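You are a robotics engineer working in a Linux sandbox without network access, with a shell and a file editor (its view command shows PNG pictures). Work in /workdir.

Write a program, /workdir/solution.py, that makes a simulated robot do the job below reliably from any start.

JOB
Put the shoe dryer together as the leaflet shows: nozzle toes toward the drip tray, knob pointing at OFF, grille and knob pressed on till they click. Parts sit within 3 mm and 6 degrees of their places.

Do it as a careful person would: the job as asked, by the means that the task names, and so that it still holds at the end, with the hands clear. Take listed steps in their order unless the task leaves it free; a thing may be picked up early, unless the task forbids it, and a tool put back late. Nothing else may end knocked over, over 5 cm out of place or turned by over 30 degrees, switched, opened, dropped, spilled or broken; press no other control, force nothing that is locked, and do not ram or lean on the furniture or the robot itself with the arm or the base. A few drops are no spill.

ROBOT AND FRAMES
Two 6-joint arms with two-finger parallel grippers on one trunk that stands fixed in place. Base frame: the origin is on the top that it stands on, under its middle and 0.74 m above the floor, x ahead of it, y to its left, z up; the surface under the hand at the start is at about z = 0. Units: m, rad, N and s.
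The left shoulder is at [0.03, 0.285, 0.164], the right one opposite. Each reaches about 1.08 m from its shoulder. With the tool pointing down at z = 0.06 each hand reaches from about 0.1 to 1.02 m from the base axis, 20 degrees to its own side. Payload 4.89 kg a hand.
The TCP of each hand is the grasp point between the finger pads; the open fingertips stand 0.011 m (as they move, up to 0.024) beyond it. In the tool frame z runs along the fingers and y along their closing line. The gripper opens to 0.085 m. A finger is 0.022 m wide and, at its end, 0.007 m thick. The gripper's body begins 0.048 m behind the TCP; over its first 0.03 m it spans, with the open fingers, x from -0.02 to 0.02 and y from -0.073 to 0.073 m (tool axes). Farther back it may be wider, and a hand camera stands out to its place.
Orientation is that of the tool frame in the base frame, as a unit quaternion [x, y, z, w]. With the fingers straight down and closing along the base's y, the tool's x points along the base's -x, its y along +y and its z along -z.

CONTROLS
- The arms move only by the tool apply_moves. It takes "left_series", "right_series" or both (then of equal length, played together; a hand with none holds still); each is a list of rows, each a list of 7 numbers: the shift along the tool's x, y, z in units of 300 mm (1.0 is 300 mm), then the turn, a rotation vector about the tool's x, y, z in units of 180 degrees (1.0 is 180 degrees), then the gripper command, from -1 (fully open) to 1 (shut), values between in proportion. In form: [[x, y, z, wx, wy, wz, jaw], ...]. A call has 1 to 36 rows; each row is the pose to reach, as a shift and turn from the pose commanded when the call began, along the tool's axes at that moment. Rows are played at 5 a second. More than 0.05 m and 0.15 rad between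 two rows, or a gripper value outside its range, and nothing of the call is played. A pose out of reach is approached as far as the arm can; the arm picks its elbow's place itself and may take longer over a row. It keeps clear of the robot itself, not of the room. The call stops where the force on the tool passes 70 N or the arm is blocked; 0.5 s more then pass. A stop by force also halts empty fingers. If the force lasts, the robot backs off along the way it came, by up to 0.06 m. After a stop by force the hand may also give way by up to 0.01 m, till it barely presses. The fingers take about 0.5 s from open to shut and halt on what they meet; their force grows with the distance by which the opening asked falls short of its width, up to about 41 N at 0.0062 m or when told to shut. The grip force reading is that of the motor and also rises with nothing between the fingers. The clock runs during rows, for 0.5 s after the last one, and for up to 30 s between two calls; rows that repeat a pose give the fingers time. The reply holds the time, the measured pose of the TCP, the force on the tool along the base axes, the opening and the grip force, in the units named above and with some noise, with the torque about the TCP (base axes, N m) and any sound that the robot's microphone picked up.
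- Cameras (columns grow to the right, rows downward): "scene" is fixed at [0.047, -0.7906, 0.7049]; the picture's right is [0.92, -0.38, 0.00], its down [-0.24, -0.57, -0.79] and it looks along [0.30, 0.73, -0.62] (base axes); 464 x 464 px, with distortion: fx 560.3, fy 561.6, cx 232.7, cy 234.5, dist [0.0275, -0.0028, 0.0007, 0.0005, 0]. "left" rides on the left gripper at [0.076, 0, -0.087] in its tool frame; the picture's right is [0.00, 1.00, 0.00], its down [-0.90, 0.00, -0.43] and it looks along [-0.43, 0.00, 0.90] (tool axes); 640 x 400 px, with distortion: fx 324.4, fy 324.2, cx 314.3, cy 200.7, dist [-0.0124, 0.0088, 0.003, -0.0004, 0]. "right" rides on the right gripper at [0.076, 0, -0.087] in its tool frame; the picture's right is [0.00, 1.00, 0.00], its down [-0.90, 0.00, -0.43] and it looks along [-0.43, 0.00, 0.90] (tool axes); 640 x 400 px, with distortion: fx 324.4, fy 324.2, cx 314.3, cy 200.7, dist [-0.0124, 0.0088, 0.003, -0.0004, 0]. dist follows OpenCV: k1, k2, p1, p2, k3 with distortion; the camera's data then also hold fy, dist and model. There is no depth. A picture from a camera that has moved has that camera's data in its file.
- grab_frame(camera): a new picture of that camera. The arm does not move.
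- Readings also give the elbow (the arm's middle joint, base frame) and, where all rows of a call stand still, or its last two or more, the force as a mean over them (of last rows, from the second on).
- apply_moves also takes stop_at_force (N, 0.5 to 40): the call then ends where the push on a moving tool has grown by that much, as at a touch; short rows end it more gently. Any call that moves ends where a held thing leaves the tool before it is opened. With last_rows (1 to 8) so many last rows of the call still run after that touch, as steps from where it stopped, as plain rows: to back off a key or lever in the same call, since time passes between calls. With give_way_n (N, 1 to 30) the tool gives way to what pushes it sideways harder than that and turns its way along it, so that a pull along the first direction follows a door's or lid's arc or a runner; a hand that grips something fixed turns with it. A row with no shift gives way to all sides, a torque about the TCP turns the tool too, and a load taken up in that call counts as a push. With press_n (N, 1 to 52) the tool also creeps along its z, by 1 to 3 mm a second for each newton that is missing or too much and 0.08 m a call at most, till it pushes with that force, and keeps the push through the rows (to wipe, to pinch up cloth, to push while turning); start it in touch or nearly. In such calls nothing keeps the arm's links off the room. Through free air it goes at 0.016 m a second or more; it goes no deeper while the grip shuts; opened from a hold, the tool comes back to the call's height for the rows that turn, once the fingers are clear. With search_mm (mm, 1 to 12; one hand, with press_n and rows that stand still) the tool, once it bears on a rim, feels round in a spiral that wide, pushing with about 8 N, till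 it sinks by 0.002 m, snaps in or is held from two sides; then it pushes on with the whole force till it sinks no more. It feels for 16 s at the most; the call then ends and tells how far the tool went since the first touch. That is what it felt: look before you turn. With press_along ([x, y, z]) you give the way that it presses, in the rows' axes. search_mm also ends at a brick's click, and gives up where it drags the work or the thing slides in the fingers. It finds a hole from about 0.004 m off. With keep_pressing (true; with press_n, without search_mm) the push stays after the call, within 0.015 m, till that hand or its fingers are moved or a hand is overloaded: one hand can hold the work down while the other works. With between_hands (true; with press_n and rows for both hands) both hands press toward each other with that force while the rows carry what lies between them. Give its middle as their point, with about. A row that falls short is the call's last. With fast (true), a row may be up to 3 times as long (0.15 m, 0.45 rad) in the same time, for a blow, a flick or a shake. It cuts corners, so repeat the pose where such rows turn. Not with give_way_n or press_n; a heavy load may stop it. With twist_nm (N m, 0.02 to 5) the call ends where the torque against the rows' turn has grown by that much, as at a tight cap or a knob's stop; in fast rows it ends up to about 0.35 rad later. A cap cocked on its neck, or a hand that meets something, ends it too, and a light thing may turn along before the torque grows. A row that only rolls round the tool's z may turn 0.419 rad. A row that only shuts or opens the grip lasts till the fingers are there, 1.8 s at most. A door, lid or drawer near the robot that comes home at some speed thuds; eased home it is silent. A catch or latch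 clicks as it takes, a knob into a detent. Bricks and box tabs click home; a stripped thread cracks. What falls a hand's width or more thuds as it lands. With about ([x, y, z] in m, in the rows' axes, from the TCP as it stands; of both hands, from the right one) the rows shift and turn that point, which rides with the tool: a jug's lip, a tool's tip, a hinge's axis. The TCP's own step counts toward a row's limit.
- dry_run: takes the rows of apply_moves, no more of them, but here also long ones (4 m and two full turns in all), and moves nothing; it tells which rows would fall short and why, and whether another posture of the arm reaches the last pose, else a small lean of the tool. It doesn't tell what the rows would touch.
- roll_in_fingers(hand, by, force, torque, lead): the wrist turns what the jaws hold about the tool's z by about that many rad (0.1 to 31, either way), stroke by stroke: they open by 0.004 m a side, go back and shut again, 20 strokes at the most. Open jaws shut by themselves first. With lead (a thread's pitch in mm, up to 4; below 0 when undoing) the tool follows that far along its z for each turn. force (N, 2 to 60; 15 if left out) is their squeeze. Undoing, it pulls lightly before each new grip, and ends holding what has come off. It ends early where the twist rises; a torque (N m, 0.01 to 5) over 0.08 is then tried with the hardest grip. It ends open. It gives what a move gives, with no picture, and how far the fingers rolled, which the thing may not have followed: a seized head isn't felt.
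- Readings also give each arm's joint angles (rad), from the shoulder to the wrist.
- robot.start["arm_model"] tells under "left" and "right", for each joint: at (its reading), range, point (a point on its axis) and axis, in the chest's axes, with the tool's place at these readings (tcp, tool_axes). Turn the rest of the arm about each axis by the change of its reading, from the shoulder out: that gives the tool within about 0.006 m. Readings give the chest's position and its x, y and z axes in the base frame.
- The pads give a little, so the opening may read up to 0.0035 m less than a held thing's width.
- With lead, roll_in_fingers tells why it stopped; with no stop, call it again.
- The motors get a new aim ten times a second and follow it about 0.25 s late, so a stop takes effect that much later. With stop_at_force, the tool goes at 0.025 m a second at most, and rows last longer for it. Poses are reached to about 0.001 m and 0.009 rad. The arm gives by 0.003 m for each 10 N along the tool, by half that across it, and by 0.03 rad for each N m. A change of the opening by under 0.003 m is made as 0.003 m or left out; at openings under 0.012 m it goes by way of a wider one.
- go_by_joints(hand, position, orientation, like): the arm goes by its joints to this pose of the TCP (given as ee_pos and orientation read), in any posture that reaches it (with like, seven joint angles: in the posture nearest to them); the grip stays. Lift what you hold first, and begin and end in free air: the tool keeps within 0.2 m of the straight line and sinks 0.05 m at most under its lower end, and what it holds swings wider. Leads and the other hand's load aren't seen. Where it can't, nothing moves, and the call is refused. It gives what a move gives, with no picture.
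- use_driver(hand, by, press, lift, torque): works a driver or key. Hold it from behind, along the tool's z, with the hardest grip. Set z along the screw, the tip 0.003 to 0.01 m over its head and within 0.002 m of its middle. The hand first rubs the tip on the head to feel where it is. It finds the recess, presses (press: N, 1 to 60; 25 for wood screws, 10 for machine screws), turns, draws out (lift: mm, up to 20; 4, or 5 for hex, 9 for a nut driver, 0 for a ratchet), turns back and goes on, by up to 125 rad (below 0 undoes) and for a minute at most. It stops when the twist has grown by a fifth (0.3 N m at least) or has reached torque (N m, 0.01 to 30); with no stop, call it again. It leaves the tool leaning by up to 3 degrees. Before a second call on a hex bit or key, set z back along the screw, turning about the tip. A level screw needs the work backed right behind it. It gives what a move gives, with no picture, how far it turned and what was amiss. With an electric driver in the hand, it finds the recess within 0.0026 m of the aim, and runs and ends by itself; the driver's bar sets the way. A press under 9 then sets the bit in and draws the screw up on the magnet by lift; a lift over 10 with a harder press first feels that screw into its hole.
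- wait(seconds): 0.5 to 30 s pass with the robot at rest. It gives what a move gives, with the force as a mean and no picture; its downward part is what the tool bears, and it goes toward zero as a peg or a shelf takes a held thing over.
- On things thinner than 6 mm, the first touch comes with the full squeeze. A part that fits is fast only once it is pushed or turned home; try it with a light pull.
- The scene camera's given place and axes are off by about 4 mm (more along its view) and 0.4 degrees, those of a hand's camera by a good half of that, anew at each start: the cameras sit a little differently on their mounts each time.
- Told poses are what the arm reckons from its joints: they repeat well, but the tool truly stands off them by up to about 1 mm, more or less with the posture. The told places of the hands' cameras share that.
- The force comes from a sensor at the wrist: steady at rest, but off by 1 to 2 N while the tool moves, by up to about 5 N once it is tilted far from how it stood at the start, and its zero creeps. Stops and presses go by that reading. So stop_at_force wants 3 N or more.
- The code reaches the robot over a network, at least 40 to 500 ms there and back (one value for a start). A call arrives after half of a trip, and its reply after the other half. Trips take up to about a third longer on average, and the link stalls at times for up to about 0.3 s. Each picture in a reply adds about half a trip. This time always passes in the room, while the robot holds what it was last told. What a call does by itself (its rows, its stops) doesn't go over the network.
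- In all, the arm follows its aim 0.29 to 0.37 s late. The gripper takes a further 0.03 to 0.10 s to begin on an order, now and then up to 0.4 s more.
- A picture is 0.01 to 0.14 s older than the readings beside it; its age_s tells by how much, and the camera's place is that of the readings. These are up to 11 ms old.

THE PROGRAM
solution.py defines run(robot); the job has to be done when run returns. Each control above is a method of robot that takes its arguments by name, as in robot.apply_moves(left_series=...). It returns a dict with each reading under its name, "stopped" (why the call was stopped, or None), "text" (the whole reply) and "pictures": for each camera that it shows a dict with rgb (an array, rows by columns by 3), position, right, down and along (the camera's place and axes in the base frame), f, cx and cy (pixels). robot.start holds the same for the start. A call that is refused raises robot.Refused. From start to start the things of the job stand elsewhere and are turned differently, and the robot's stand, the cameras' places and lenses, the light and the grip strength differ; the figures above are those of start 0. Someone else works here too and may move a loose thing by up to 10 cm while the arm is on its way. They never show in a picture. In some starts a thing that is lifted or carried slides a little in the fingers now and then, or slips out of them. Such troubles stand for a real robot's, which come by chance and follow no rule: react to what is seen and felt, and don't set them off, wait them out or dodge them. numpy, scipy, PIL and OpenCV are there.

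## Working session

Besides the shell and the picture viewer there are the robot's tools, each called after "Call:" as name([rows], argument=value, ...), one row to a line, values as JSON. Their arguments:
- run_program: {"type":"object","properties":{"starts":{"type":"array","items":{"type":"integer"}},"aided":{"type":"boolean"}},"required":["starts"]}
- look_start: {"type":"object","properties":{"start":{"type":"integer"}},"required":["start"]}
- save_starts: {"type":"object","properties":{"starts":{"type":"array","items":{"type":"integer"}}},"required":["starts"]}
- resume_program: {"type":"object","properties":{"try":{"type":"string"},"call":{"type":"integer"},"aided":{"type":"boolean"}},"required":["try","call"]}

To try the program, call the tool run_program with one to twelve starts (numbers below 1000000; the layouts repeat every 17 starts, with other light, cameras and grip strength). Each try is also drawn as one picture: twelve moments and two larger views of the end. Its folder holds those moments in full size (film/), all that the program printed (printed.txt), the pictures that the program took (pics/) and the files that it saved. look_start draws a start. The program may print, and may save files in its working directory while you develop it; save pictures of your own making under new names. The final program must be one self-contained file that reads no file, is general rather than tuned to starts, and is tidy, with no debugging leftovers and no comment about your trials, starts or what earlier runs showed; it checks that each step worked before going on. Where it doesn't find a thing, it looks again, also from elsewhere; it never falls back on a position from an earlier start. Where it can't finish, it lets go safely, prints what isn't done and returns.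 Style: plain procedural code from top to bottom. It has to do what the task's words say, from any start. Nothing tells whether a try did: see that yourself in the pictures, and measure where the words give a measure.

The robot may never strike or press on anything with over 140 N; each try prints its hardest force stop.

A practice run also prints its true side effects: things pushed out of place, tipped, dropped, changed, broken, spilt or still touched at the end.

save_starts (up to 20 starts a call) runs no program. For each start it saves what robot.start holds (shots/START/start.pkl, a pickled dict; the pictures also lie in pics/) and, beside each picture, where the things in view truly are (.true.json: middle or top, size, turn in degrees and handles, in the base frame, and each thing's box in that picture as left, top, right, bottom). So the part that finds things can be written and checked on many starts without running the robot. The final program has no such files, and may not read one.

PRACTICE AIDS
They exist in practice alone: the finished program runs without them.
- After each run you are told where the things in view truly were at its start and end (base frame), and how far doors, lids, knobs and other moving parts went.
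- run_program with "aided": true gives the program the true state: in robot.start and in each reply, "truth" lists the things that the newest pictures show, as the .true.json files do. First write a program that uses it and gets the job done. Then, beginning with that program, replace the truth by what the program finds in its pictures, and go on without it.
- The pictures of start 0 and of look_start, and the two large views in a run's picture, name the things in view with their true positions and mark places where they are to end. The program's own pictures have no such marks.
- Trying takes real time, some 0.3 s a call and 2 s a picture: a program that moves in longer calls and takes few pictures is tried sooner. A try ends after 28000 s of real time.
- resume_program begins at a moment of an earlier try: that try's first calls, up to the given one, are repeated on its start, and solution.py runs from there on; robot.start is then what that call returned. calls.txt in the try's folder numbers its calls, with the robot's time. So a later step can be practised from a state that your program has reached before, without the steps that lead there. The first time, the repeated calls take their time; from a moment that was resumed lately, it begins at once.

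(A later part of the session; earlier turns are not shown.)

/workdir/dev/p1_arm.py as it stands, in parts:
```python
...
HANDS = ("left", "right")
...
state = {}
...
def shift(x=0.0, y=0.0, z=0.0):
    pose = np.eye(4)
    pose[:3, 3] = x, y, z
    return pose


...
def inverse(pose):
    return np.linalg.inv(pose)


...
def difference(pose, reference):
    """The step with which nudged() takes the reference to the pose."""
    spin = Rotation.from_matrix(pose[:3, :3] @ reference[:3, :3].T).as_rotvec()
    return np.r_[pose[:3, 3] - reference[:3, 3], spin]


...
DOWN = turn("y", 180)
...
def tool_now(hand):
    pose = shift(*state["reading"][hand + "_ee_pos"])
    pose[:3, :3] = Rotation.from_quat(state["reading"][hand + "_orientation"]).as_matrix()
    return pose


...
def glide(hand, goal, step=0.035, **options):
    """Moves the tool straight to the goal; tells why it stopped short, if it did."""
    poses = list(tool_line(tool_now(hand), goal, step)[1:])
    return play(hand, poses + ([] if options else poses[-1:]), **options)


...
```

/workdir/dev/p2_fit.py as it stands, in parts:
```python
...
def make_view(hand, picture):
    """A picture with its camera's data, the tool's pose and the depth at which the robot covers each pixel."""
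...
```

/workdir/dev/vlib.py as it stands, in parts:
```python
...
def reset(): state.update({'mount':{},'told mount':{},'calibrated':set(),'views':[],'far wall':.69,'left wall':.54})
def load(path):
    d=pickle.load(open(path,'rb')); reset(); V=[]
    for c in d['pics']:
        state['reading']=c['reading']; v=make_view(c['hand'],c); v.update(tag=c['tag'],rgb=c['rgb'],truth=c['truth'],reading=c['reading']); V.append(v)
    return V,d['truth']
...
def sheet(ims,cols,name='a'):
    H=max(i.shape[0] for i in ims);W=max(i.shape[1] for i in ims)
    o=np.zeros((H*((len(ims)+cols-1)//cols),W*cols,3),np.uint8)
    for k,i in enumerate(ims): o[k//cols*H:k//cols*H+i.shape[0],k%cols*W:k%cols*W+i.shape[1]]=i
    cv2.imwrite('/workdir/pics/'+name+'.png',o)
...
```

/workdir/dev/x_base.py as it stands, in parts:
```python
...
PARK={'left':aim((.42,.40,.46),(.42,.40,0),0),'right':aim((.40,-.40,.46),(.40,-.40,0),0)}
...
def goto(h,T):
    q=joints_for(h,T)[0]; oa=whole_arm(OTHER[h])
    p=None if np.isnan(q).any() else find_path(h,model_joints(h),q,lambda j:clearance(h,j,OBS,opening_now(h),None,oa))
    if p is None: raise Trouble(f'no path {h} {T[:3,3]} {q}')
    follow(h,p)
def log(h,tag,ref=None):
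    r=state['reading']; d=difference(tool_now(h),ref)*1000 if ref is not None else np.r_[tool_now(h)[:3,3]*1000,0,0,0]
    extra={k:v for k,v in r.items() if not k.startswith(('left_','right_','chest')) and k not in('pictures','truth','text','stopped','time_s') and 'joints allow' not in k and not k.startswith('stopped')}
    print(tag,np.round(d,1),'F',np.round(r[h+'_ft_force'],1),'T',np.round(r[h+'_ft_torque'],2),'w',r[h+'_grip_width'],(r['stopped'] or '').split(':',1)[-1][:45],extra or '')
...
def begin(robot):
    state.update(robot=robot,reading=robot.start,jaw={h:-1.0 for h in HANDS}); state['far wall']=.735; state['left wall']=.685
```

Call:
run_program(starts=[5], aided=true)

```text
start 5: the program ran to its end; ended at 694 s after 287 calls; force stops 0; side effects: none; picture: runs/010_start5/film.png
truly, at the start (base frame, m): dryer body middle [0.303, 0.053, 0.04], turned -90.0 degrees; fan wheel middle [0.354, -0.205, 0.014], turned -9.0 degrees; charcoal filter middle [0.455, 0.4, 0.027], turned 106.0 degrees; drip tray middle [0.24, 0.384, 0.011], turned -75.0 degrees; air tube middle [0.453, -0.016, 0.048], turned 141.0 degrees; air tube middle [0.109, 0.17, 0.048], turned 151.0 degrees; air tube middle [0.409, 0.268, 0.048], turned -180.0 degrees; air tube middle [0.441, 0.058, 0.048], turned -5.0 degrees; shoe nozzle middle [0.443, -0.191, 0.049], turned -7.0 degrees; shoe nozzle middle [0.504, -0.33, 0.049], turned -167.0 degrees; fan grille middle [0.199, -0.208, 0.012], turned -49.0 degrees; timer knob middle [0.362, -0.329, 0.01], turned -56.0 degrees; dryer leaflet middle [0.617, 0.053, 0.133], turned -90.0 degrees
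truly, at the end (base frame, m): dryer body middle [0.302, 0.055, 0.04], turned -90.0 degrees; fan wheel middle [0.332, 0.054, 0.036], turned -8.0 degrees; charcoal filter middle [0.333, 0.125, 0.049], turned 90.0 degrees; drip tray middle [0.243, 0.058, 0.03], turned -90.0 degrees; air tube middle [0.453, -0.016, 0.048], turned 141.0 degrees; air tube middle [0.109, 0.17, 0.048], turned 151.0 degrees; air tube middle [0.333, 0.174, 0.108], turned -91.0 degrees; air tube middle [0.333, 0.174, 0.183], turned -91.0 degrees; shoe nozzle middle [0.443, -0.191, 0.049], turned -7.0 degrees; shoe nozzle middle [0.319, 0.174, 0.259], turned -91.0 degrees; fan grille middle [0.332, 0.054, 0.066], turned -45.0 degrees; timer knob middle [0.322, -0.016, 0.07], turned -90.0 degrees
 bears again, or is held from two {'the left tool went since the first touch': [-0.0017, -0.003, -0.0202]}
   truth in air tube air tube [0.109, 0.17, 0.048] 151.0 0 [0.0, 0.095] {}
   truth in air tube air tube [0.332, 0.173, 0.108] -90.0 1 [0.06, 0.156] {}
   truth in air tube air tube [0.331, 0.172, 0.183] -89.0 1 [0.135, 0.231] {}
   truth after air tube dryer body [0.302, 0.055, 0.04] -90.0 0 [0.0, 0.08] {}
   truth after air tube air tube [0.109, 0.17, 0.048] 151.0 0 [0.0, 0.095] {}
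   truth after air tube air tube [0.333, 0.174, 0.108] -90.0 0 [0.06, 0.155] {}
   truth after air tube air tube [0.333, 0.174, 0.183] -89.0 0 [0.135, 0.23] {}
== shoe nozzle
 grip [ 0.4 -0.6 -0.1 -6.3  5.   1.3] F [ 0.2 -0.4  1.8] T [0.06 0.03 0.  ] w 0.0408  
 off (0, 0) [ 0.1  0.4  0.1 -2.  -6.  -2. ] F [0.1 0.3 1.2] T [ 0.01 -0.03  0.01] w 0.0408  the force on the tool changed by as much as  
   search 17.5s [ -0.5   5.7   0.5  -8.    4.  -10. ] F [-0.3 -3.   8.1] T [-0.24  0.24  0.03] w 0.0403  {'the right tool went since the first touch': [-0.0006, 0.0048, 0.0005]}
   truth in shoe nozzle shoe nozzle [0.318, 0.179, 0.26] -91.0 1 [0.21, 0.31] {}
 off (2, 0) [-0.2 -1.3  0.4  0.  -2.  -4. ] F [0.  0.3 1.2] T [0.01 0.02 0.  ] w 0.0403  the force on the tool changed by as much as  
   search 17.5s [-5.6 -1.2  0.4  6.  -8.  -4. ] F [2.  0.7 6.2] T [ 0.22 -0.13 -0.04] w 0.0403  {'the right tool went since the first touch': [-0.0052, -0.0002, 0.0002]}
   truth in shoe nozzle shoe nozzle [0.313, 0.172, 0.259] -90.0 2 [0.209, 0.31] {}
 off (0, 2.5) [ 2.8  0.4 20.2  0.  -2.  -4. ] F [ 0.4 -0.2  1. ] T [0.02 0.05 0.01] w 0.0403  the force on the tool changed by as much as  
   search 17.5s [-0.2  3.7 20.4 -2.   8.   4. ] F [ 0.5 -1.2  8.6] T [-0.19  0.24  0.03] w 0.0403  {'the right tool went since the first touch': [-0.0029, 0.0035, 0.0]}
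   truth in shoe nozzle shoe nozzle [0.318, 0.177, 0.28] -90.0 0 [0.23, 0.329] {}
 off (-2, -2, 2) [-1.1  1.7  0.2  2.   2.  32. ] F [ 0.7 -0.4  1.1] T [ 0.   -0.03 -0.01] w 0.0403  the force on the tool changed by as much as  
   search 17.5s [-4.8  6.2  0.3 -8.   6.   8. ] F [ 0.3 -2.7  8.2] T [-0.3   0.1  -0.03] w 0.0403  {'the right tool went since the first touch': [-0.0034, 0.0042, 0.0004]}
   truth in shoe nozzle shoe nozzle [0.314, 0.179, 0.26] -90.0 2 [0.209, 0.31] {}
   truth after shoe nozzle dryer body [0.302, 0.055, 0.04] -90.0 0 [0.0, 0.08] {}
   truth after shoe nozzle shoe nozzle [0.319, 0.174, 0.259] -91.0 0 [0.21, 0.309] {}
```

```bash
cd /workdir; grep -v -E "^(right_|left_|chest|left joints|right joints)" runs/010_start5/printed.txt | grep -v "0.109, 0.17" | cut -c1-250 | head -170
```

```text
== charcoal filter
 grip [ 0.3  0.   0.3  0.6 -4.   1.7] F [-0.3 -0.1  0.7] T [-0.02 -0.06  0.  ] w 0.0141  
 off (1.5, 0) [ 0.  -1.5 39.7 -4.   0.  -0. ] F [-0.1  0.8  0.2] T [ 0.05 -0.06  0.02] w 0.0141  the force on the tool changed by as much as  
   search 23.7s [  0.5   0.9   2.9   8.   -2.  -42. ] F [-1.2  2.8  8.4] T [-0.03 -0.05  0.85] w 0.0144  {'the left tool went since the first touch': [0.0, 0.0013, -0.0002]}
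time_s: 85.9
   truth in charcoal filter charcoal filter [0.333, 0.124, 0.049] 88.0 0 [0.022, 0.076] {}
 off (0, 2) [ 2.6  0.6 41.4 -2.   4.  -2. ] F [-0.2 -0.3 -0.2] T [ 0.04 -0.04 -0.01] w 0.0141  the force on the tool changed by as much as  
   search 13.3s [  1.3   1.1   3.2   4.    4.  -10. ] F [0.  0.5 0.3] T [-0.06 -0.07  0.  ] w 0.0141  it sank and bears again, or is held from two {'the left tool went since the first touch': [-0.0012, 0.0004, -0.0383]}
   truth in charcoal filter charcoal filter [0.334, 0.124, 0.049] 89.0 0 [0.022, 0.076] {}
 off (-2, -2) [-1.2  2.3 39.6 -2.  -6.  -2. ] F [ 0.4 -0.1 -0.4] T [ 0.02 -0.14  0.  ] w 0.0141  the force on the tool changed by as much as  
   search 5.1s [ 0.8  1.1  3.   2.   2.  -4. ] F [-1.  0.  1.] T [ 0.03 -0.13  0.02] w 0.0141  it sank and bears again, or is held from two {'the left tool went since the first touch': [0.0017, -0.0009, -0.0362]}
   truth in charcoal filter charcoal filter [0.333, 0.124, 0.049] 90.0 0 [0.022, 0.076] {}
 off (3, 1, 1) [ 1.4 -3.3 40.8 -0.   0.  14. ] F [-0.3  0.1  0.1] T [-0.03 -0.11  0.01] w 0.0141  the force on the tool changed by as much as  
   search 10.9s [ 1.   0.9  3.  10.  -2.  -8. ] F [-0.1  0.1  0.9] T [-0.07 -0.06  0.01] w 0.0141  it sank and bears again, or is held from two {'the left tool went since the first touch': [-0.0005, 0.0043, -0.0379]}
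   truth in charcoal filter charcoal filter [0.333, 0.124, 0.049] 89.0 0 [0.022, 0.076] {}
   truth after charcoal filter dryer body [0.302, 0.054, 0.04] -91.0 0 [0.0, 0.08] {}
   truth after charcoal filter charcoal filter [0.333, 0.124, 0.049] 89.0 0 [0.022, 0.076] {}
== fan wheel
 grip [-0.4  0.3  0.1 -2.   2.  -0. ] F [0.  0.2 0. ] T [-0.02  0.    0.02] w 0.0157  
 off (1.5, 0) [-0.1 -1.  13.  -4.   4.  -0. ] F [-0.4  1.   0.8] T [0.03 0.08 0.  ] w 0.0157  the force on the tool changed by as much as  
   search 3.6s [-1.2  0.6  0.4 -4.   2.  -0. ] F [0.3 0.5 1.2] T [0.03 0.04 0.01] w 0.0157  it sank and bears again, or is held from two {'the right tool went since the first touch': [-0.0005, 0.0006, -0.0098]}
   truth in fan wheel fan wheel [0.333, 0.054, 0.036] -9.0 0 [0.022, 0.049] {}
 off (0, 2) [ 1.5 -0.1 13.8  4.   0.   0. ] F [-0.4  0.1  0.5] T [0.02 0.06 0.01] w 0.0157  the force on the tool changed by as much as  
   search 3.6s [-0.8  1.   0.3  2.   2.   0. ] F [ 0.  -0.2  1.3] T [0.09 0.03 0.02] w 0.0157  it sank and bears again, or is held from two {'the right tool went since the first touch': [-0.0017, 0.0003, -0.0122]}
   truth in fan wheel fan wheel [0.333, 0.054, 0.036] -9.0 0 [0.022, 0.049] {}
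 off (-2, -2) [-1.6  1.6 10.1  2.   2.   0. ] F [ 0.4 -0.3 -0.2] T [0.05 0.06 0.  ] w 0.0157  the force on the tool changed by as much as  
   search 6.3s [-1.1  0.3  0.6  8.  -2.  10. ] F [0.2 0.5 0.5] T [-0.01  0.05  0.02] w 0.0157  it sank and bears again, or is held from two {'the right tool went since the first touch': [0.0003, -0.0011, 0.0002]}
   truth in fan wheel fan wheel [0.333, 0.054, 0.036] -8.0 0 [0.022, 0.05] {}
   truth after fan wheel dryer body [0.302, 0.054, 0.04] -91.0 0 [0.0, 0.08] {}
   truth after fan wheel fan wheel [0.332, 0.054, 0.036] -8.0 0 [0.022, 0.049] {}
== timer knob
 grip [ 0.2 -0.1 -0.5  0.6 -1.9 -3. ] F [ 0.  -0.3  0.3] T [ 0.05 -0.03  0.  ] w 0.0307  
 off (1.5, 0) [-0.4 -1.   8.5  4.   4.   4. ] F [-0.5  1.8  1.3] T [0.11 0.01 0.01] w 0.0307  the force on the tool changed by as much as  
   search 3.7s [-0.9  0.8  1.1 -0.   2.   4. ] F [-0.4 -0.2  2. ] T [0.05 0.   0.01] w 0.0307  it sank and bears again, or is held from two {'the right tool went since the first touch': [-0.0006, 0.0015, -0.007]}
   truth in timer knob timer knob [0.322, -0.016, 0.071] -89.0 0 [0.061, 0.081] {}
 off (0, 2) [ 2.5  0.1  9.8  2.   0.  -6. ] F [0.3 0.1 0.8] T [0.   0.02 0.  ] w 0.0307  the force on the tool changed by as much as  
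   search 5.1s [-0.7  0.6  0.8 14.   6.  -6. ] F [-0.3 -0.5  2.4] T [0.06 0.02 0.01] w 0.0307  it sank and bears again, or is held from two {'the right tool went since the first touch': [-0.003, 0.0005, -0.0086]}
   truth in timer knob timer knob [0.322, -0.016, 0.071] -90.0 1 [0.061, 0.082] {}
 off (-2, -2) [-1.4  2.   6.6  2.   0.   4. ] F [ 0.3 -1.   0.2] T [ 0.02 -0.05  0.01] w 0.0307  the force on the tool changed by as much as  
   search 2.6s [-1.1  1.3  0.9  0.  -4.  -6. ] F [ 0.2 -0.1  1.7] T [-0.02  0.    0.02] w 0.0307  it sank and bears again, or is held from two {'the right tool went since the first touch': [0.0002, -0.0002, -0.0051]}
   truth in timer knob timer knob [0.322, -0.016, 0.071] -90.0 0 [0.061, 0.081] {}
 press [-1.2  1.1 -0.3  2.  -4.  -8. ] F [-5.3 -5.1 26.7] T [-0.14  0.16 -0.03] w 0.0307  {'heard': 'snap'}
   truth after timer knob dryer body [0.302, 0.054, 0.04] -91.0 0 [0.0, 0.08] {}
   truth after timer knob timer knob [0.322, -0.016, 0.07] -90.0 0 [0.06, 0.08] {}
== fan grille
 grip [ 0.2  0.3 -0.2 -6.   0.  -2. ] F [-0.6  0.1  1. ] T [ 0.02 -0.07  0.01] w 0.0176  
 off (1.5, 0) [ 0.1 -1.4  4.9  4.  -2.   4. ] F [0.  0.6 0.8] T [0.01 0.   0.01] w 0.0176  the force on the tool changed by as much as  
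   search 10.0s [ -1.2   0.8   1.4   8.  -10.   10. ] F [ 1.3 -0.3  1.2] T [-0.01 -0.02 -0.01] w 0.0176  it sank and bears again, or is held from two {'the right tool went since the first touch': [-0.0012, 0.0019, -0.003]}
   truth in fan grille fan grille [0.332, 0.054, 0.068] -48.0 1 [0.055, 0.08] {}
 off (0, 2.5) [2.8 0.1 5.3 4.  2.  2. ] F [-0.6  0.   0.5] T [-0.01 -0.04  0.  ] w 0.0176  the force on the tool changed by as much as  
   search 11.3s [-0.2  1.4  1.1 -8.   2.   8. ] F [ 0.5 -1.3  1.4] T [0.02 0.02 0.01] w 0.0176  it sank and bears again, or is held from two {'the right tool went since the first touch': [-0.0023, 0.001, -0.0031]}
   truth in fan grille fan grille [0.332, 0.054, 0.068] -47.0 1 [0.055, 0.08] {}
 off (-2, -2) [-2.2  2.3  4.6  0.  -4.   0. ] F [0.4 0.1 0.5] T [ 0.02 -0.03  0.  ] w 0.0176  the force on the tool changed by as much as  
   search 5.3s [ 0.6  1.1  1.4 -2.  16.  26. ] F [-1.4  0.3  1.5] T [-0.08 -0.02  0.  ] w 0.0176  it sank and bears again, or is held from two {'the right tool went since the first touch': [0.0023, -0.001, -0.0026]}
   truth in fan grille fan grille [0.333, 0.054, 0.068] -45.0 1 [0.054, 0.081] {}
 press [ 0.4  1.  -0.7 -2.  18.  26. ] F [-8.3 -3.8 25.3] T [-0.14  0.16 -0.01] w 0.0176  {'heard': 'snap'}
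   truth after fan grille dryer body [0.302, 0.054, 0.04] -91.0 0 [0.0, 0.08] {}
   truth after fan grille fan grille [0.332, 0.054, 0.066] -45.0 0 [0.054, 0.078] {}
== drip tray
 grip [0.5 0.2 0.3 2.8 0.4 7.6] F [0.3 0.3 0.4] T [-0.02  0.06  0.02] w 0.0029  
 off (0, 0) [ 0.7  0.8  8.1 -1.4  1.4 -2.8] F [-0.2  1.1  0.3] T [-0.07 -0.03  0.02] w 0.0029  the force on the tool changed by as much as  
   search 3.1s [  0.7   1.6  -0.6  19.8   0.  -11.3] F [0.2 0.5 1.7] T [-0.02  0.04 -0.04] w 0.0029  it sank and bears again, or is held from two {'the right tool went since the first touch': [0.0001, 0.0005, -0.0072]}
   truth in drip tray drip tray [0.243, 0.055, 0.025] -91.0 0 [0.014, 0.036] {}
 off (2.5, 0) [ 0.6 -2.7  6.9 -4.2 -1.4 -0. ] F [ 1.   0.6 -1. ] T [-0.11 -0.02 -0.1 ] w 0.0032  the force on the tool changed by as much as  
   search 6.2s [ 0.1  0.6 -0.3 35.4 -1.4 -2.8] F [0.7 0.6 1.3] T [ 0.02  0.   -0.04] w 0.0032  it sank and bears again, or is held from two {'the right tool went since the first touch': [-0.0002, 0.0028, -0.0051]}
   truth in drip tray drip tray [0.243, 0.055, 0.025] -90.0 0 [0.014, 0.036] {}
 off (0, 2) [ 1.1  0.1  6.5  1.4 -1.4 -2.8] F [-0.7  0.3 -1. ] T [-0.03  0.08 -0.05] w 0.0029  the force on the tool changed by as much as  
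   search 4.1s [  0.9   0.9  -0.4  39.6 -14.1 -11.3] F [-0.5  0.7  0.9] T [0.   0.   0.08] w 0.0029  it sank and bears again, or is held from two {'the right tool went since the first touch': [-0.0006, 0.0012, -0.005]}
   truth in drip tray drip tray [0.244, 0.055, 0.025] -91.0 0 [0.014, 0.036] {}
 off (-2, -2) [-1.7  2.8 13.6  5.7  0.   2.8] F [0.1 0.4 0.5] T [0.12 0.03 0.  ] w 0.0029  the force on the tool changed by as much as  
   search 7.5s [  0.2   4.4   4.2  24.   -4.2 -11.3] F [0.3 0.4 1.5] T [0.   0.02 0.03] w 0.0029  it sank and bears again, or is held from two {'the right tool went since the first touch': [0.0016, 0.0019, -0.0067]}
   truth in drip tray drip tray [0.243, 0.058, 0.03] -91.0 2 [0.014, 0.046] {}
   truth after drip tray dryer body [0.302, 0.054, 0.04] -91.0 0 [0.0, 0.08] {}
   truth after drip tray drip tray [0.243, 0.058, 0.03] -91.0 2 [0.014, 0.046] {}
== air tube
 grip [-0.1  0.3 -0.7 -4.2  1.4  0. ] F [-0.5 -0.5  0.7] T [ 0.06 -0.08  0.01] w 0.036  
 off (2, 0) [ 0.6 -1.3 18.3  6.   6.  -2. ] F [-0.6 -0.2 -0.5] T [ 0.02 -0.08  0.02] w 0.036  the force on the tool changed by as much as  
   search 8.4s [ -1.3   1.9  -0.4  -6.  -12.   -4. ] F [-0.2  0.   0. ] T [ 0.03 -0.06  0.  ] w 0.036  it sank and bears again, or is held from two {'the left tool went since the first touch': [-0.0017, 0.0021, -0.0001]}
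   truth in air tube air tube [0.332, 0.175, 0.108] -90.0 0 [0.06, 0.155] {}
 off (0, 2.5) [ 2.6  0.  18.7 -0.   4.   4. ] F [-1.4  0.  -0.1] T [ 0.04 -0.08  0.01] w 0.036  the force on the tool changed by as much as  
   search 3.9s [ 0.4  1.  -0.6  0.   4.  -6. ] F [-0.7 -0.1  1. ] T [ 0.   -0.11  0.01] w 0.036  it sank and bears again, or is held from two {'the left tool went since the first touch': [-0.0017, 0.0007, -0.0163]}
   truth in air tube air tube [0.333, 0.174, 0.108] -90.0 1 [0.06, 0.156] {}
 off (-2, -2, 2) [-1.4  1.9 18.2 -0.   4.  34. ] F [ 0.1 -0.2 -0.6] T [ 0.03 -0.08  0.  ] w 0.036  the force on the tool changed by as much as  
   search 9.7s [ -0.2   1.9  -0.4  -2.   -2.  -10. ] F [-0.8  0.2  0.7] T [ 0.03 -0.1   0.03] w 0.036  it sank and bears again, or is held from two {'the left tool went since the first touch': [0.0005, 0.0002, -0.0165]}
   truth in air tube air tube [0.333, 0.175, 0.108] -91.0 0 [0.06, 0.155] {}
   truth after air tube dryer body [0.302, 0.055, 0.04] -90.0 0 [0.0, 0.08] {}
   truth after air tube air tube [0.333, 0.174, 0.108] -91.0 0 [0.06, 0.155] {}
== air tube
 grip [ 0.2 -0.6 -0.3 -4.1  4.4  3.8] F [-0.6 -0.3  0.7] T [ 0.06 -0.08  0.01] w 0.036  
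 off (0, 0) [ 0.   0.5  0.5  2.   2.  -0. ] F [-1.1  0.4 -0.2] T [ 0.05 -0.02 -0.01] w 0.036  the force on the tool changed by as much as  
   search 17.5s [ 3.1 -3.5  0.8 18.  -0.  -8. ] F [-2.9  6.4  7.6] T [ 0.67  0.15 -0.01] w 0.036  {'the left tool went since the first touch': [0.0029, -0.0039, 0.0011]}
   truth in air tube air tube [0.334, 0.173, 0.109] -91.0 3 [0.06, 0.158] {}
   truth in air tube air tube [0.336, 0.17, 0.184] -91.0 2 [0.135, 0.233] {}
 off (2, 0) [ 0.2 -1.5 16.6  8.  -0.   2. ] F [-0.5  0.1 -0.9] T [-0.04 -0.06  0.  ] w 0.036  the force on the tool changed by as much as  
   search 18.7s [ -3.3  -0.4  -0.    2.  -22.  -28. ] F [4.2 0.6 6.2] T [ 0.   -0.62  0.05] w 0.036  {'the left tool went since the first touch': [-0.0042, 0.0005, -0.0003]}
   truth in air tube air tube [0.332, 0.174, 0.108] -91.0 1 [0.06, 0.156] {}
   truth in air tube air tube [0.331, 0.173, 0.183] -92.0 1 [0.135, 0.231] {}
 off (0, 2.5) [ 2.5 -0.3 16.5  2.  -0.  -0. ] F [-0.8  0.1 -0.9] T [ 0.02 -0.09 -0.01] w 0.036  the force on the tool changed by as much as  
   search 18.7s [ -1.4  -0.8  -0.    6.  -20.  -18. ] F [3.  1.4 6. ] T [ 0.12 -0.58  0.05] w 0.036  {'the left tool went since the first touch': [-0.0035, -0.0005, -0.0001]}
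   truth in air tube air tube [0.333, 0.174, 0.108] -91.0 1 [0.06, 0.155] {}
   truth in air tube air tube [0.333, 0.172, 0.183] -91.0 1 [0.135, 0.231] {}
 off (-2, -2, 2) [-1.9  1.8 20.2  0.   2.  34. ] F [-0.8  0.   0.7] T [ 0.01 -0.12  0.  ] w 0.036  the force on the tool changed by as much as  
   search 13.2s [ -3.3  -1.5  -0.1  10.  -34.   20. ] F [-0.5  0.1  0.9] T [-0.01 -0.15  0.  ] w 0.036  it sank and bears again, or is held from two {'the left tool went since the first touch': [-0.0017, -0.003, -0.0202]}
   truth in air tube air tube [0.332, 0.173, 0.108] -90.0 1 [0.06, 0.156] {}
   truth in air tube air tube [0.331, 0.172, 0.183] -89.0 1 [0.135, 0.231] {}
   truth after air tube dryer body [0.302, 0.055, 0.04] -90.0 0 [0.0, 0.08] {}
   truth after air tube air tube [0.333, 0.174, 0.108] -90.0 0 [0.06, 0.155] {}
   truth after air tube air tube [0.333, 0.174, 0.183] -89.0 0 [0.135, 0.23] {}
== shoe nozzle
 grip [ 0.4 -0.6 -0.1 -6.3  5.   1.3] F [ 0.2 -0.4  1.8] T [0.06 0.03 0.  ] w 0.0408  
 off (0, 0) [ 0.1  0.4  0.1 -2.  -6.  -2. ] F [0.1 0.3 1.2] T [ 0.01 -0.03  0.01] w 0.0408  the force on the tool changed by as much as  
   search 17.5s [ -0.5   5.7   0.5  -8.    4.  -10. ] F [-0.3 -3.   8.1] T [-0.24  0.24  0.03] w 0.0403  {'the right tool went since the first touch': [-0.0006, 0.0048, 0.0005]}
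   truth in shoe nozzle shoe nozzle [0.318, 0.179, 0.26] -91.0 1 [0.21, 0.31] {}
 off (2, 0) [-0.2 -1.3  0.4  0.  -2.  -4. ] F [0.  0.3 1.2] T [0.01 0.02 0.  ] w 0.0403  the force on the tool changed by as much as  
   search 17.5s [-5.6 -1.2  0.4  6.  -8.  -4. ] F [2.  0.7 6.2] T [ 0.22 -0.13 -0.04] w 0.0403  {'the right tool went since the first touch': [-0.0052, -0.0002, 0.0002]}
   truth in shoe nozzle shoe nozzle [0.313, 0.172, 0.259] -90.0 2 [0.209, 0.31] {}
 off (0, 2.5) [ 2.8  0.4 20.2  0.  -2.  -4. ] F [ 0.4 -0.2  1. ] T [0.02 0.05 0.01] w 0.0403  the force on the tool changed by as much as  
   search 17.5s [-0.2  3.7 20.4 -2.   8.   4. ] F [ 0.5 -1.2  8.6] T [-0.19  0.24  0.03] w 0.0403  {'the right tool went since the first touch': [-0.0029, 0.0035, 0.0]}
   truth in shoe nozzle shoe nozzle [0.318, 0.177, 0.28] -90.0 0 [0.23, 0.329] {}
 off (-2, -2, 2) [-1.1  1.7  0.2  2.   2.  32. ] F [ 0.7 -0.4  1.1] T [ 0.   -0.03 -0.01] w 0.0403  the force on the tool changed by as much as  
   search 17.5s [-4.8  6.2  0.3 -8.   6.   8. ] F [ 0.3 -2.7  8.2] T [-0.3   0.1  -0.03] w 0.0403  {'the right tool went since the first touch': [-0.0034, 0.0042, 0.0004]}
   truth in shoe nozzle shoe nozzle [0.314, 0.179, 0.26] -90.0 2 [0.209, 0.31] {}
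   truth after shoe nozzle dryer body [0.302, 0.055, 0.04] -90.0 0 [0.0, 0.08] {}
   truth after shoe nozzle shoe nozzle [0.319, 0.174, 0.259] -91.0 0 [0.21, 0.309] {}
```

```bash
cd /workdir
cat > dev/t1.py <<'EOF'
exec(open('/workdir/dev/vlib.py').read())
V,_=load('runs/010_start5/data.pkl')
F=[v for v in V if v['tag']=='fingers']
print([v['opening'] for v in F])
for v in V:
    if v['tag'].startswith('held'): print(v['tag'],v['reading'][v['hand']+'_ft_force'],v['reading'][v['hand']+'_ft_torque'])
print(state['told mount']); print({k:F[0][k] for k in('f','fy','cx','cy','dist')})
V2,_=load('runs/007_start0/data.pkl')
ims=[]
for v in [F[0],F[3],F[4],V2[1]]:
    im=(255*(v['rgb'][::-1,::-1,::-1][20:190,100:540]/255.)**.6).astype('u1'); ims.append(cv2.resize(im,None,fx=2,fy=2,interpolation=cv2.INTER_CUBIC))
sheet(ims,2)
EOF
python3 dev/t1.py; cat runs/010_start5/pics/$(ls runs/010_start5/pics | grep json | tail -1) | head -c 700
```

```text
[0.085, 0.0605, 0.0403, 0.0203, 0.0, 0.085, 0.06, 0.04, 0.02, 0.0]
held charcoal filter [-0.2, 0.7, -0.6] [-0.12, -0.04, 0.0]
held fan wheel [0.4, -0.1, -0.2] [0.03, 0.04, 0.01]
held timer knob [0.6, -0.3, 0.2] [0.05, 0.06, 0.01]
held fan grille [-0.2, -0.2, 0.3] [0.03, -0.04, 0.0]
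held drip tray [-0.2, 0.7, -1.0] [-0.09, 0.0, 0.0]
held air tube [-0.3, 0.1, -0.7] [-0.02, -0.03, 0.02]
held air tube [-0.1, -0.5, -0.7] [0.08, -0.01, 0.0]
held shoe nozzle [0.7, -0.2, -0.1] [0.04, 0.1, -0.01]
{'left': array([[-7.62593547e-04, -9.02348140e-01, -4.31007253e-01,
         7.56241624e-02],
       [ 9.99999461e-01, -9.91668028e-04,  3.06808445e-04,
        -4.93586872e-04],
       [-7.04264143e-04, -4.31006787e-01,  9.02348410e-01,
        -8.69649495e-02],
       [ 0.00000000e+00,  0.00000000e+00,  0.00000000e+00,
         1.00000000e+00]]), 'right': array([[-1.76655243e-04, -9.02370221e-01, -4.30961661e-01,
         7.57838625e-02],
       [ 9.99999982e-01, -1.91680657e-04, -8.55835533e-06,
         3.88227845e-04],
       [-7.48842093e-05, -4.30961654e-01,  9.02370238e-01,
        -8.64057606e-02],
       [ 0.00000000e+00,  0.00000000e+00,  0.00000000e+00,
         1.00000000e+00]])}
{'f': 324.4, 'fy': 324.2, 'cx': 314.3, 'cy': 200.7, 'dist': array([-0.0124,  0.0088,  0.003 , -0.0004,  0.    ])}
{"position": [0.4027, -0.3991, 0.4576], "right": [-0.004, 1.0, 0.0042], "down": [1.0, 0.004, 0.0022], "along": [0.0021, 0.0042, -1.0], "f": 324.4, "cx": 314.3, "cy": 200.7, "fy": 324.2, "dist": [-0.0124, 0.0088, 0.003, -0.0004, 0], "model": "radial", "age_s": 0.04}
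```

View /workdir/pics/a.png

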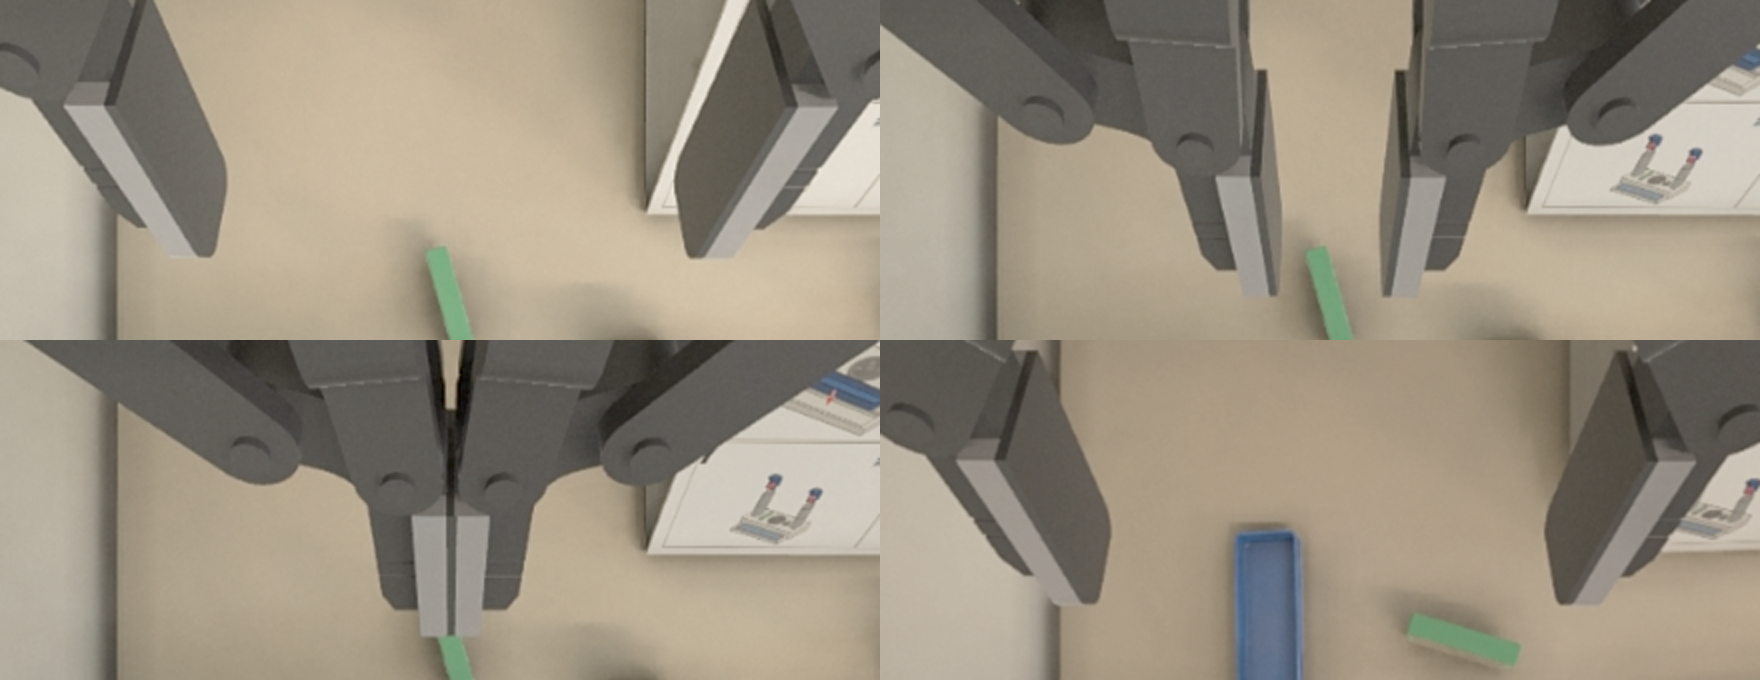

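```bash
cd /workdir; cat > dev/x_small.py <<'EOF'
def run(robot):
    begin(robot)
    goto('right',PARK['right']); goto('left',PARK['left'])
    h='left'; T=shift(.333,.12,.16)@DOWN
    goto(h,T); glide(h,shift(z=-.002)@T,.001,stop_at_force=3)
    def rel(d,n=1,hold=0,**kw):
        rows=[[*(np.array([-d[0],d[1],-d[2]])/1000*(k+1)/n/.3),0,0,0,-1] for k in range(n)]; rows+=rows[-1:]*hold
        state['reading']=robot.apply_moves(left_series=[[float(x) for x in r] for r in rows],**kw)
        C[:3,3]+=np.array(d)/1000; log(h,f'{d} {n} {hold} {kw} t={state["reading"]["time_s"]}',C)
    C=shift(z=-.002)@T; log(h,'start',C)
    for k in range(4): rel((0,0,0))
    state['reading']=robot.wait(seconds=2); log(h,'wait',C)
    for d in[(1,0,0),(1,0,0),(1,0,0),(-1,0,0),(-1,0,0),(-1,0,0),(0,.4,0),(0,.4,0),(0,.4,0),(0,-.4,0),(0,-.4,0),(0,-.4,0)]: rel(d)
    for d in[(1,0,0),(-1,0,0),(0,1,0),(0,-1,0)]: rel(d,1,4)
    for k in range(3):
        rel((0,0,-5),4,0,stop_at_force=3); rel((0,0,5))
    for k in range(3):
        rel((0,0,-25),12,0,stop_at_force=3); rel((0,0,25),2,1)
    for d in[(30,0,0),(-30,0,0),(0,30,0),(0,-30,0),(-30,0,0),(30,0,0)]:
        rel(d,2,1); rel((0,0,0))
EOF
cat dev/p1_arm.py dev/x_base.py dev/x_small.py > solution.py; cat > dev/t1.py <<'EOF'
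exec(open('/workdir/dev/vlib.py').read())
for s in range(0,17,2):
    st=pickle.load(open(f'shots/{s}/start.pkl','rb')); reset(); state['reading']=st
    for h in HANDS: make_view(h,st['pictures'][h]); print(s,h,state['told mount'][h][:3,3].round(4),state['told mount'][h][:3,2].round(4),[st['pictures'][h][k] for k in('f','fy','cx','cy')])
EOF
python3 dev/t1.py
```

```text
0 left [ 0.0758 -0.0001 -0.087 ] [-4.300e-01  6.000e-04  9.028e-01] [324.4, 324.2, 314.3, 200.7]
0 right [ 0.076   0.0004 -0.0863] [-4.300e-01  8.000e-04  9.028e-01] [324.4, 324.2, 314.3, 200.7]
2 left [ 0.0756  0.0003 -0.0867] [-4.309e-01  5.000e-04  9.024e-01] [324.4, 324.2, 314.3, 200.7]
2 right [ 0.0755 -0.0004 -0.0866] [-4.312e-01  1.000e-04  9.022e-01] [324.4, 324.2, 314.3, 200.7]
4 left [ 0.076   0.0002 -0.0868] [-4.295e-01  5.000e-04  9.031e-01] [324.4, 324.2, 314.3, 200.7]
4 right [ 0.0754  0.     -0.0867] [-4.292e-01  3.000e-04  9.032e-01] [324.4, 324.2, 314.3, 200.7]
6 left [ 0.0757  0.0004 -0.087 ] [-4.296e-01 -8.000e-04  9.030e-01] [324.4, 324.2, 314.3, 200.7]
6 right [ 0.0753 -0.0003 -0.0863] [-4.296e-01 -8.000e-04  9.030e-01] [324.4, 324.2, 314.3, 200.7]
8 left [ 0.0758  0.0004 -0.0866] [-0.431   0.001   0.9023] [324.4, 324.2, 314.3, 200.7]
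8 right [ 0.075  -0.0004 -0.0861] [-0.4307  0.0021  0.9025] [324.4, 324.2, 314.3, 200.7]
10 left [ 0.0752  0.0002 -0.0872] [-0.4295 -0.001   0.9031] [324.4, 324.2, 314.3, 200.7]
10 right [ 0.0759 -0.0004 -0.0867] [-4.294e-01  5.000e-04  9.031e-01] [324.4, 324.2, 314.3, 200.7]
12 left [ 0.0753 -0.0002 -0.0868] [-0.4304  0.0014  0.9026] [324.4, 324.2, 314.3, 200.7]
12 right [ 0.0761  0.0001 -0.0864] [-4.300e-01  3.000e-04  9.028e-01] [324.4, 324.2, 314.3, 200.7]
14 left [ 0.0758  0.0001 -0.0869] [-4.303e-01  7.000e-04  9.027e-01] [324.4, 324.2, 314.3, 200.7]
14 right [ 0.0755  0.0001 -0.0866] [-4.302e-01  8.000e-04  9.027e-01] [324.4, 324.2, 314.3, 200.7]
16 left [ 0.0757  0.0008 -0.0868] [-4.297e-01 -9.000e-04  9.030e-01] [324.4, 324.2, 314.3, 200.7]
16 right [ 0.0753 -0.0006 -0.0863] [-4.305e-01 -1.000e-04  9.026e-01] [324.4, 324.2, 314.3, 200.7]
```

Call:
run_program(starts=[22], aided=true)

```text
start 22: the program ran to its end; ended at 68 s after 49 calls; force stops 0; side effects: none; picture: runs/011_start22/film.png
truly, at the start (base frame, m): dryer body middle [0.303, 0.053, 0.04], turned -90.0 degrees; fan wheel middle [0.354, -0.205, 0.014], turned -9.0 degrees; charcoal filter middle [0.455, 0.4, 0.027], turned 106.0 degrees; drip tray middle [0.24, 0.384, 0.011], turned -75.0 degrees; air tube middle [0.453, -0.016, 0.048], turned 141.0 degrees; air tube middle [0.109, 0.17, 0.048], turned 151.0 degrees; air tube middle [0.409, 0.268, 0.048], turned -180.0 degrees; air tube middle [0.441, 0.058, 0.048], turned -5.0 degrees; shoe nozzle middle [0.443, -0.191, 0.049], turned -7.0 degrees; shoe nozzle middle [0.504, -0.33, 0.049], turned -167.0 degrees; fan grille middle [0.199, -0.208, 0.012], turned -49.0 degrees; timer knob middle [0.362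, -0.329, 0.01], turned -56.0 degrees; dryer leaflet middle [0.617, 0.053, 0.133], turned -90.0 degrees
truly, at the end (base frame, m): dryer body middle [0.303, 0.053, 0.04], turned -90.0 degrees; fan wheel middle [0.354, -0.205, 0.014], turned -9.0 degrees; charcoal filter middle [0.455, 0.4, 0.027], turned 106.0 degrees; drip tray middle [0.24, 0.384, 0.011], turned -75.0 degrees; air tube middle [0.453, -0.016, 0.048], turned 141.0 degrees; air tube middle [0.109, 0.17, 0.048], turned 151.0 degrees; air tube middle [0.409, 0.268, 0.048], turned -180.0 degrees; air tube middle [0.441, 0.058, 0.048], turned -5.0 degrees; shoe nozzle middle [0.443, -0.191, 0.049], turned -7.0 degrees; shoe nozzle middle [0.504, -0.33, 0.049], turned -167.0 degrees; fan grille middle [0.199, -0.208, 0.012], turned -49.0 degrees; timer knob middle [0.362, -0.329, 0.01], turned -56.0 degrees; dryer leaflet middle [0.617, 0.053, 0.133], turned -90.0 degrees
 -0.03  0.01] w 0.0853  {'head pan, tilt': [0.18, 1.157]}
(0, 0, 25) 2 1 {} t=45.4 [ 0.1 -0.1 -0.3 -8.   4.  -2. ] F [ 0.3 -0.7 -0.6] T [ 0.12  0.05 -0.02] w 0.0853  {'head pan, tilt': [0.18, 1.157]}
(0, 0, -25) 12 0 {'stop_at_force': 3} t=48.5 [ 0.  -0.1 -0.3 -8.   4.  -4. ] F [-0.2  0.1  0.5] T [ 0.   -0.06  0.01] w 0.0853  {'head pan, tilt': [0.18, 1.157]}
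(0, 0, 25) 2 1 {} t=49.8 [ 0.2  0.   0.3 -8.   4.  -4. ] F [ 0.1  0.5 -0.2] T [-0.06  0.   -0.01] w 0.0853  {'head pan, tilt': [0.18, 1.157]}
(0, 0, -25) 12 0 {'stop_at_force': 3} t=52.9 [ 0.1  0.1  0.1 -8.   4.  -4. ] F [ 0.  -0.4  0.8] T [ 0.07 -0.02  0.02] w 0.0853  {'head pan, tilt': [0.18, 1.157]}
(0, 0, 25) 2 1 {} t=54.2 [ 0.2  0.1  0.  -8.   4.  -4. ] F [ 0.5 -0.4 -0.6] T [ 0.06  0.06 -0.03] w 0.0853  {'head pan, tilt': [0.18, 1.157]}
(30, 0, 0) 2 1 {} t=55.5 [-0.2  0.2 -0.5 -8.   4.  -2. ] F [-0.1 -0.1  0.4] T [ 0.01 -0.03  0.  ] w 0.0853  {'head pan, tilt': [0.18, 1.157]}
(0, 0, 0) 1 0 {} t=56.4 [-0.2  0.2 -0.4 -8.   4.  -4. ] F [ 0.  -0.1  0.1] T [ 0.   -0.02  0.  ] w 0.0853  {'head pan, tilt': [0.18, 1.157]}
(-30, 0, 0) 2 1 {} t=57.7 [ 0.4  0.2 -0.2 -8.   4.  -2. ] F [-0.2  0.1  0.4] T [ 0.01 -0.04 -0.01] w 0.0853  {'head pan, tilt': [0.18, 1.157]}
(0, 0, 0) 1 0 {} t=58.6 [ 0.4  0.1 -0.2 -8.   4.  -2. ] F [-0.4 -0.1  0.2] T [ 0.06 -0.07 -0.01] w 0.0853  {'head pan, tilt': [0.18, 1.157]}
(0, 30, 0) 2 1 {} t=59.9 [ 0.2 -0.2 -0.4 -8.   4.  -2. ] F [ 0.1 -0.7  0. ] T [ 0.11 -0.01  0.01] w 0.0853  {'head pan, tilt': [0.18, 1.157]}
(0, 0, 0) 1 0 {} t=60.8 [ 0.3 -0.3 -0.4 -8.   4.  -4. ] F [ 0.3 -0.3  0.3] T [0.06 0.01 0.01] w 0.0853  {'head pan, tilt': [0.18, 1.157]}
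(0, -30, 0) 2 1 {} t=62.1 [ 0.  -0.2 -0.3 -2.   4.  -2. ] F [ 0.3  0.5 -0.2] T [-0.05  0.04  0.  ] w 0.0853  {'head pan, tilt': [0.18, 1.157]}
(0, 0, 0) 1 0 {} t=63.1 [-0.1 -0.1 -0.3 -4.   4.  -2. ] F [-0.3  0.5  0.1] T [-0.04 -0.03 -0.02] w 0.0853  {'head pan, tilt': [0.18, 1.157]}
(-30, 0, 0) 2 1 {} t=64.4 [ 0.2  0.  -0.4 -4.   4.  -2. ] F [ 0.8 -0.5 -0.4] T [0.09 0.11 0.  ] w 0.0853  {'head pan, tilt': [0.18, 1.157]}
(0, 0, 0) 1 0 {} t=65.3 [ 0.4  0.  -0.4 -4.   4.  -2. ] F [ 0.8 -0.6 -0.5] T [0.11 0.11 0.  ] w 0.0853  {'head pan, tilt': [0.18, 1.157]}
(30, 0, 0) 2 1 {} t=66.6 [ 0.1  0.1 -0.3 -4.   4.  -2. ] F [-0.7 -0.2  0.3] T [ 0.02 -0.1  -0.01] w 0.0853  {'head pan, tilt': [0.18, 1.157]}
(0, 0, 0) 1 0 {} t=67.5 [-0.1  0.1 -0.3 -4.   4.  -2. ] F [-0.6 -0.2  0.5] T [ 0.01 -0.09 -0.01] w 0.0853  {'head pan, tilt': [0.18, 1.157]}
```

```bash
cd /workdir; sed -e 's/ F \[.*//' runs/011_start22/printed.txt
```

```text
start [ 0.  -0.2  0.  -8.   4.  -4. ]
(0, 0, 0) 1 0 {} t=10.4 [-0.1 -0.2  0.1 -8.   4.  -4. ]
(0, 0, 0) 1 0 {} t=11.3 [-0.1 -0.2  0.1 -8.   4.  -4. ]
(0, 0, 0) 1 0 {} t=12.2 [-0.1 -0.2  0.1 -8.   4.  -4. ]
(0, 0, 0) 1 0 {} t=13.1 [-0.1 -0.2  0.1 -8.   4.  -4. ]
wait [-0.1 -0.2  0.1 -8.   4.  -4. ]
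(1, 0, 0) 1 0 {} t=16.6 [-0.1 -0.2  0.  -8.   4.  -4. ]
(1, 0, 0) 1 0 {} t=17.5 [ 0.   0.2  0.1 -8.   4.  -4. ]
(1, 0, 0) 1 0 {} t=18.4 [-0.2  0.1  0.  -8.   4.  -4. ]
(-1, 0, 0) 1 0 {} t=19.3 [ 0.1  0.   0.1 -8.   4.  -4. ]
(-1, 0, 0) 1 0 {} t=20.2 [ 0.   0.  -0.1 -8.   4.  -4. ]
(-1, 0, 0) 1 0 {} t=21.3 [ 0.  -0.2 -0.2 -8.   4.  -4. ]
(0, 0.4, 0) 1 0 {} t=22.2 [-0.3  0.2 -0.2 -8.   4.  -2. ]
(0, 0.4, 0) 1 0 {} t=23.1 [-0.3 -0.2 -0.2 -8.   4.  -4. ]
(0, 0.4, 0) 1 0 {} t=24.0 [-0.3 -0.6 -0.2 -8.   4.  -4. ]
(0, -0.4, 0) 1 0 {} t=24.9 [-0.3 -0.2 -0.2 -8.   4.  -4. ]
(0, -0.4, 0) 1 0 {} t=25.9 [-0.3  0.2 -0.2 -8.   4.  -4. ]
(0, -0.4, 0) 1 0 {} t=26.8 [ 0.  -0.3 -0.1 -8.   4.  -4. ]
(1, 0, 0) 1 4 {} t=28.5 [ 0.   0.  -0.1 -8.   4.  -4. ]
(-1, 0, 0) 1 4 {} t=30.2 [ 0.1 -0.4 -0.1 -8.   4.  -4. ]
(0, 1, 0) 1 4 {} t=31.9 [ 0.  -0.3 -0.2 -8.   4.  -4. ]
(0, -1, 0) 1 4 {} t=33.6 [ 0.1 -0.3 -0.2 -8.   4.  -4. ]
(0, 0, -5) 4 0 {'stop_at_force': 3} t=35.1 [ 0.  -0.3 -0.2 -8.   4.  -4. ]
(0, 0, 5) 1 0 {} t=36.0 [ 0.  -0.3  0.3 -8.   4.  -4. ]
(0, 0, -5) 4 0 {'stop_at_force': 3} t=37.5 [-0.2 -0.3 -0.1 -8.   4.  -4. ]
(0, 0, 5) 1 0 {} t=38.5 [ 0.  -0.2  0.3 -8.   4.  -4. ]
(0, 0, -5) 4 0 {'stop_at_force': 3} t=40.0 [-0.3 -0.2 -0.1 -8.   4.  -4. ]
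(0, 0, 5) 1 0 {} t=40.9 [-0.5 -0.2  0.  -8.   4.  -4. ]
(0, 0, -25) 12 0 {'stop_at_force': 3} t=44.0 [ 0.1  0.  -0.5 -8.   4.  -4. ]
(0, 0, 25) 2 1 {} t=45.4 [ 0.1 -0.1 -0.3 -8.   4.  -2. ]
(0, 0, -25) 12 0 {'stop_at_force': 3} t=48.5 [ 0.  -0.1 -0.3 -8.   4.  -4. ]
(0, 0, 25) 2 1 {} t=49.8 [ 0.2  0.   0.3 -8.   4.  -4. ]
(0, 0, -25) 12 0 {'stop_at_force': 3} t=52.9 [ 0.1  0.1  0.1 -8.   4.  -4. ]
(0, 0, 25) 2 1 {} t=54.2 [ 0.2  0.1  0.  -8.   4.  -4. ]
(30, 0, 0) 2 1 {} t=55.5 [-0.2  0.2 -0.5 -8.   4.  -2. ]
(0, 0, 0) 1 0 {} t=56.4 [-0.2  0.2 -0.4 -8.   4.  -4. ]
(-30, 0, 0) 2 1 {} t=57.7 [ 0.4  0.2 -0.2 -8.   4.  -2. ]
(0, 0, 0) 1 0 {} t=58.6 [ 0.4  0.1 -0.2 -8.   4.  -2. ]
(0, 30, 0) 2 1 {} t=59.9 [ 0.2 -0.2 -0.4 -8.   4.  -2. ]
(0, 0, 0) 1 0 {} t=60.8 [ 0.3 -0.3 -0.4 -8.   4.  -4. ]
(0, -30, 0) 2 1 {} t=62.1 [ 0.  -0.2 -0.3 -2.   4.  -2. ]
(0, 0, 0) 1 0 {} t=63.1 [-0.1 -0.1 -0.3 -4.   4.  -2. ]
(-30, 0, 0) 2 1 {} t=64.4 [ 0.2  0.  -0.4 -4.   4.  -2. ]
(0, 0, 0) 1 0 {} t=65.3 [ 0.4  0.  -0.4 -4.   4.  -2. ]
(30, 0, 0) 2 1 {} t=66.6 [ 0.1  0.1 -0.3 -4.   4.  -2. ]
(0, 0, 0) 1 0 {} t=67.5 [-0.1  0.1 -0.3 -4.   4.  -2. ]
```

```bash
cd /workdir; cat > dev/t1.py <<'EOF'
exec(open('/workdir/dev/vlib.py').read())
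for f in ['010_start5','008_start3','008_start8']:
    V,_=load(f'runs/{f}/data.pkl')
    for h in HANDS:
        D=[]
        for v in V:
            if v['hand']==h:
                state['reading']=v['reading']; D.append(difference(inverse(tool_now(h))@v['tool'],np.eye(4))*1000)
        print(f,h,len(D),np.mean(D,0).round(2),np.std(D,0).round(2),np.abs(D-np.mean(D,0)).max(0).round(2))
EOF
python3 dev/t1.py
```

```text
010_start5 left 25 [-0.01  0.25  0.18  0.56  0.52  0.02] [0.3  0.38 0.16 0.99 0.72 0.65] [0.54 0.74 0.27 1.93 1.53 1.77]
010_start5 right 38 [ 0.18 -0.17  0.08  0.39  0.36  0.37] [0.29 0.18 0.17 0.68 0.86 0.75] [0.77 0.52 0.47 1.7  2.19 1.78]
008_start3 left 14 [0.43 0.28 0.4  0.28 0.77 0.9 ] [0.39 0.45 0.18 1.12 1.38 0.85] [0.75 0.83 0.4  2.77 2.78 1.41]
008_start3 right 14 [-0.22 -0.33 -0.04  0.76 -0.7  -0.21] [0.22 0.23 0.15 1.53 1.32 1.01] [0.52 0.41 0.3  4.14 2.76 2.47]
008_start8 left 12 [-0.18 -0.12 -0.28  0.59  0.92 -0.79] [0.35 0.29 0.19 1.25 1.12 0.97] [0.7  0.71 0.4  2.07 2.1  1.76]
008_start8 right 16 [ 0.62 -0.27 -0.13  0.34  0.36  0.55] [0.45 0.37 0.29 1.25 1.12 0.71] [0.86 0.76 0.61 2.34 2.11 1.53]
```

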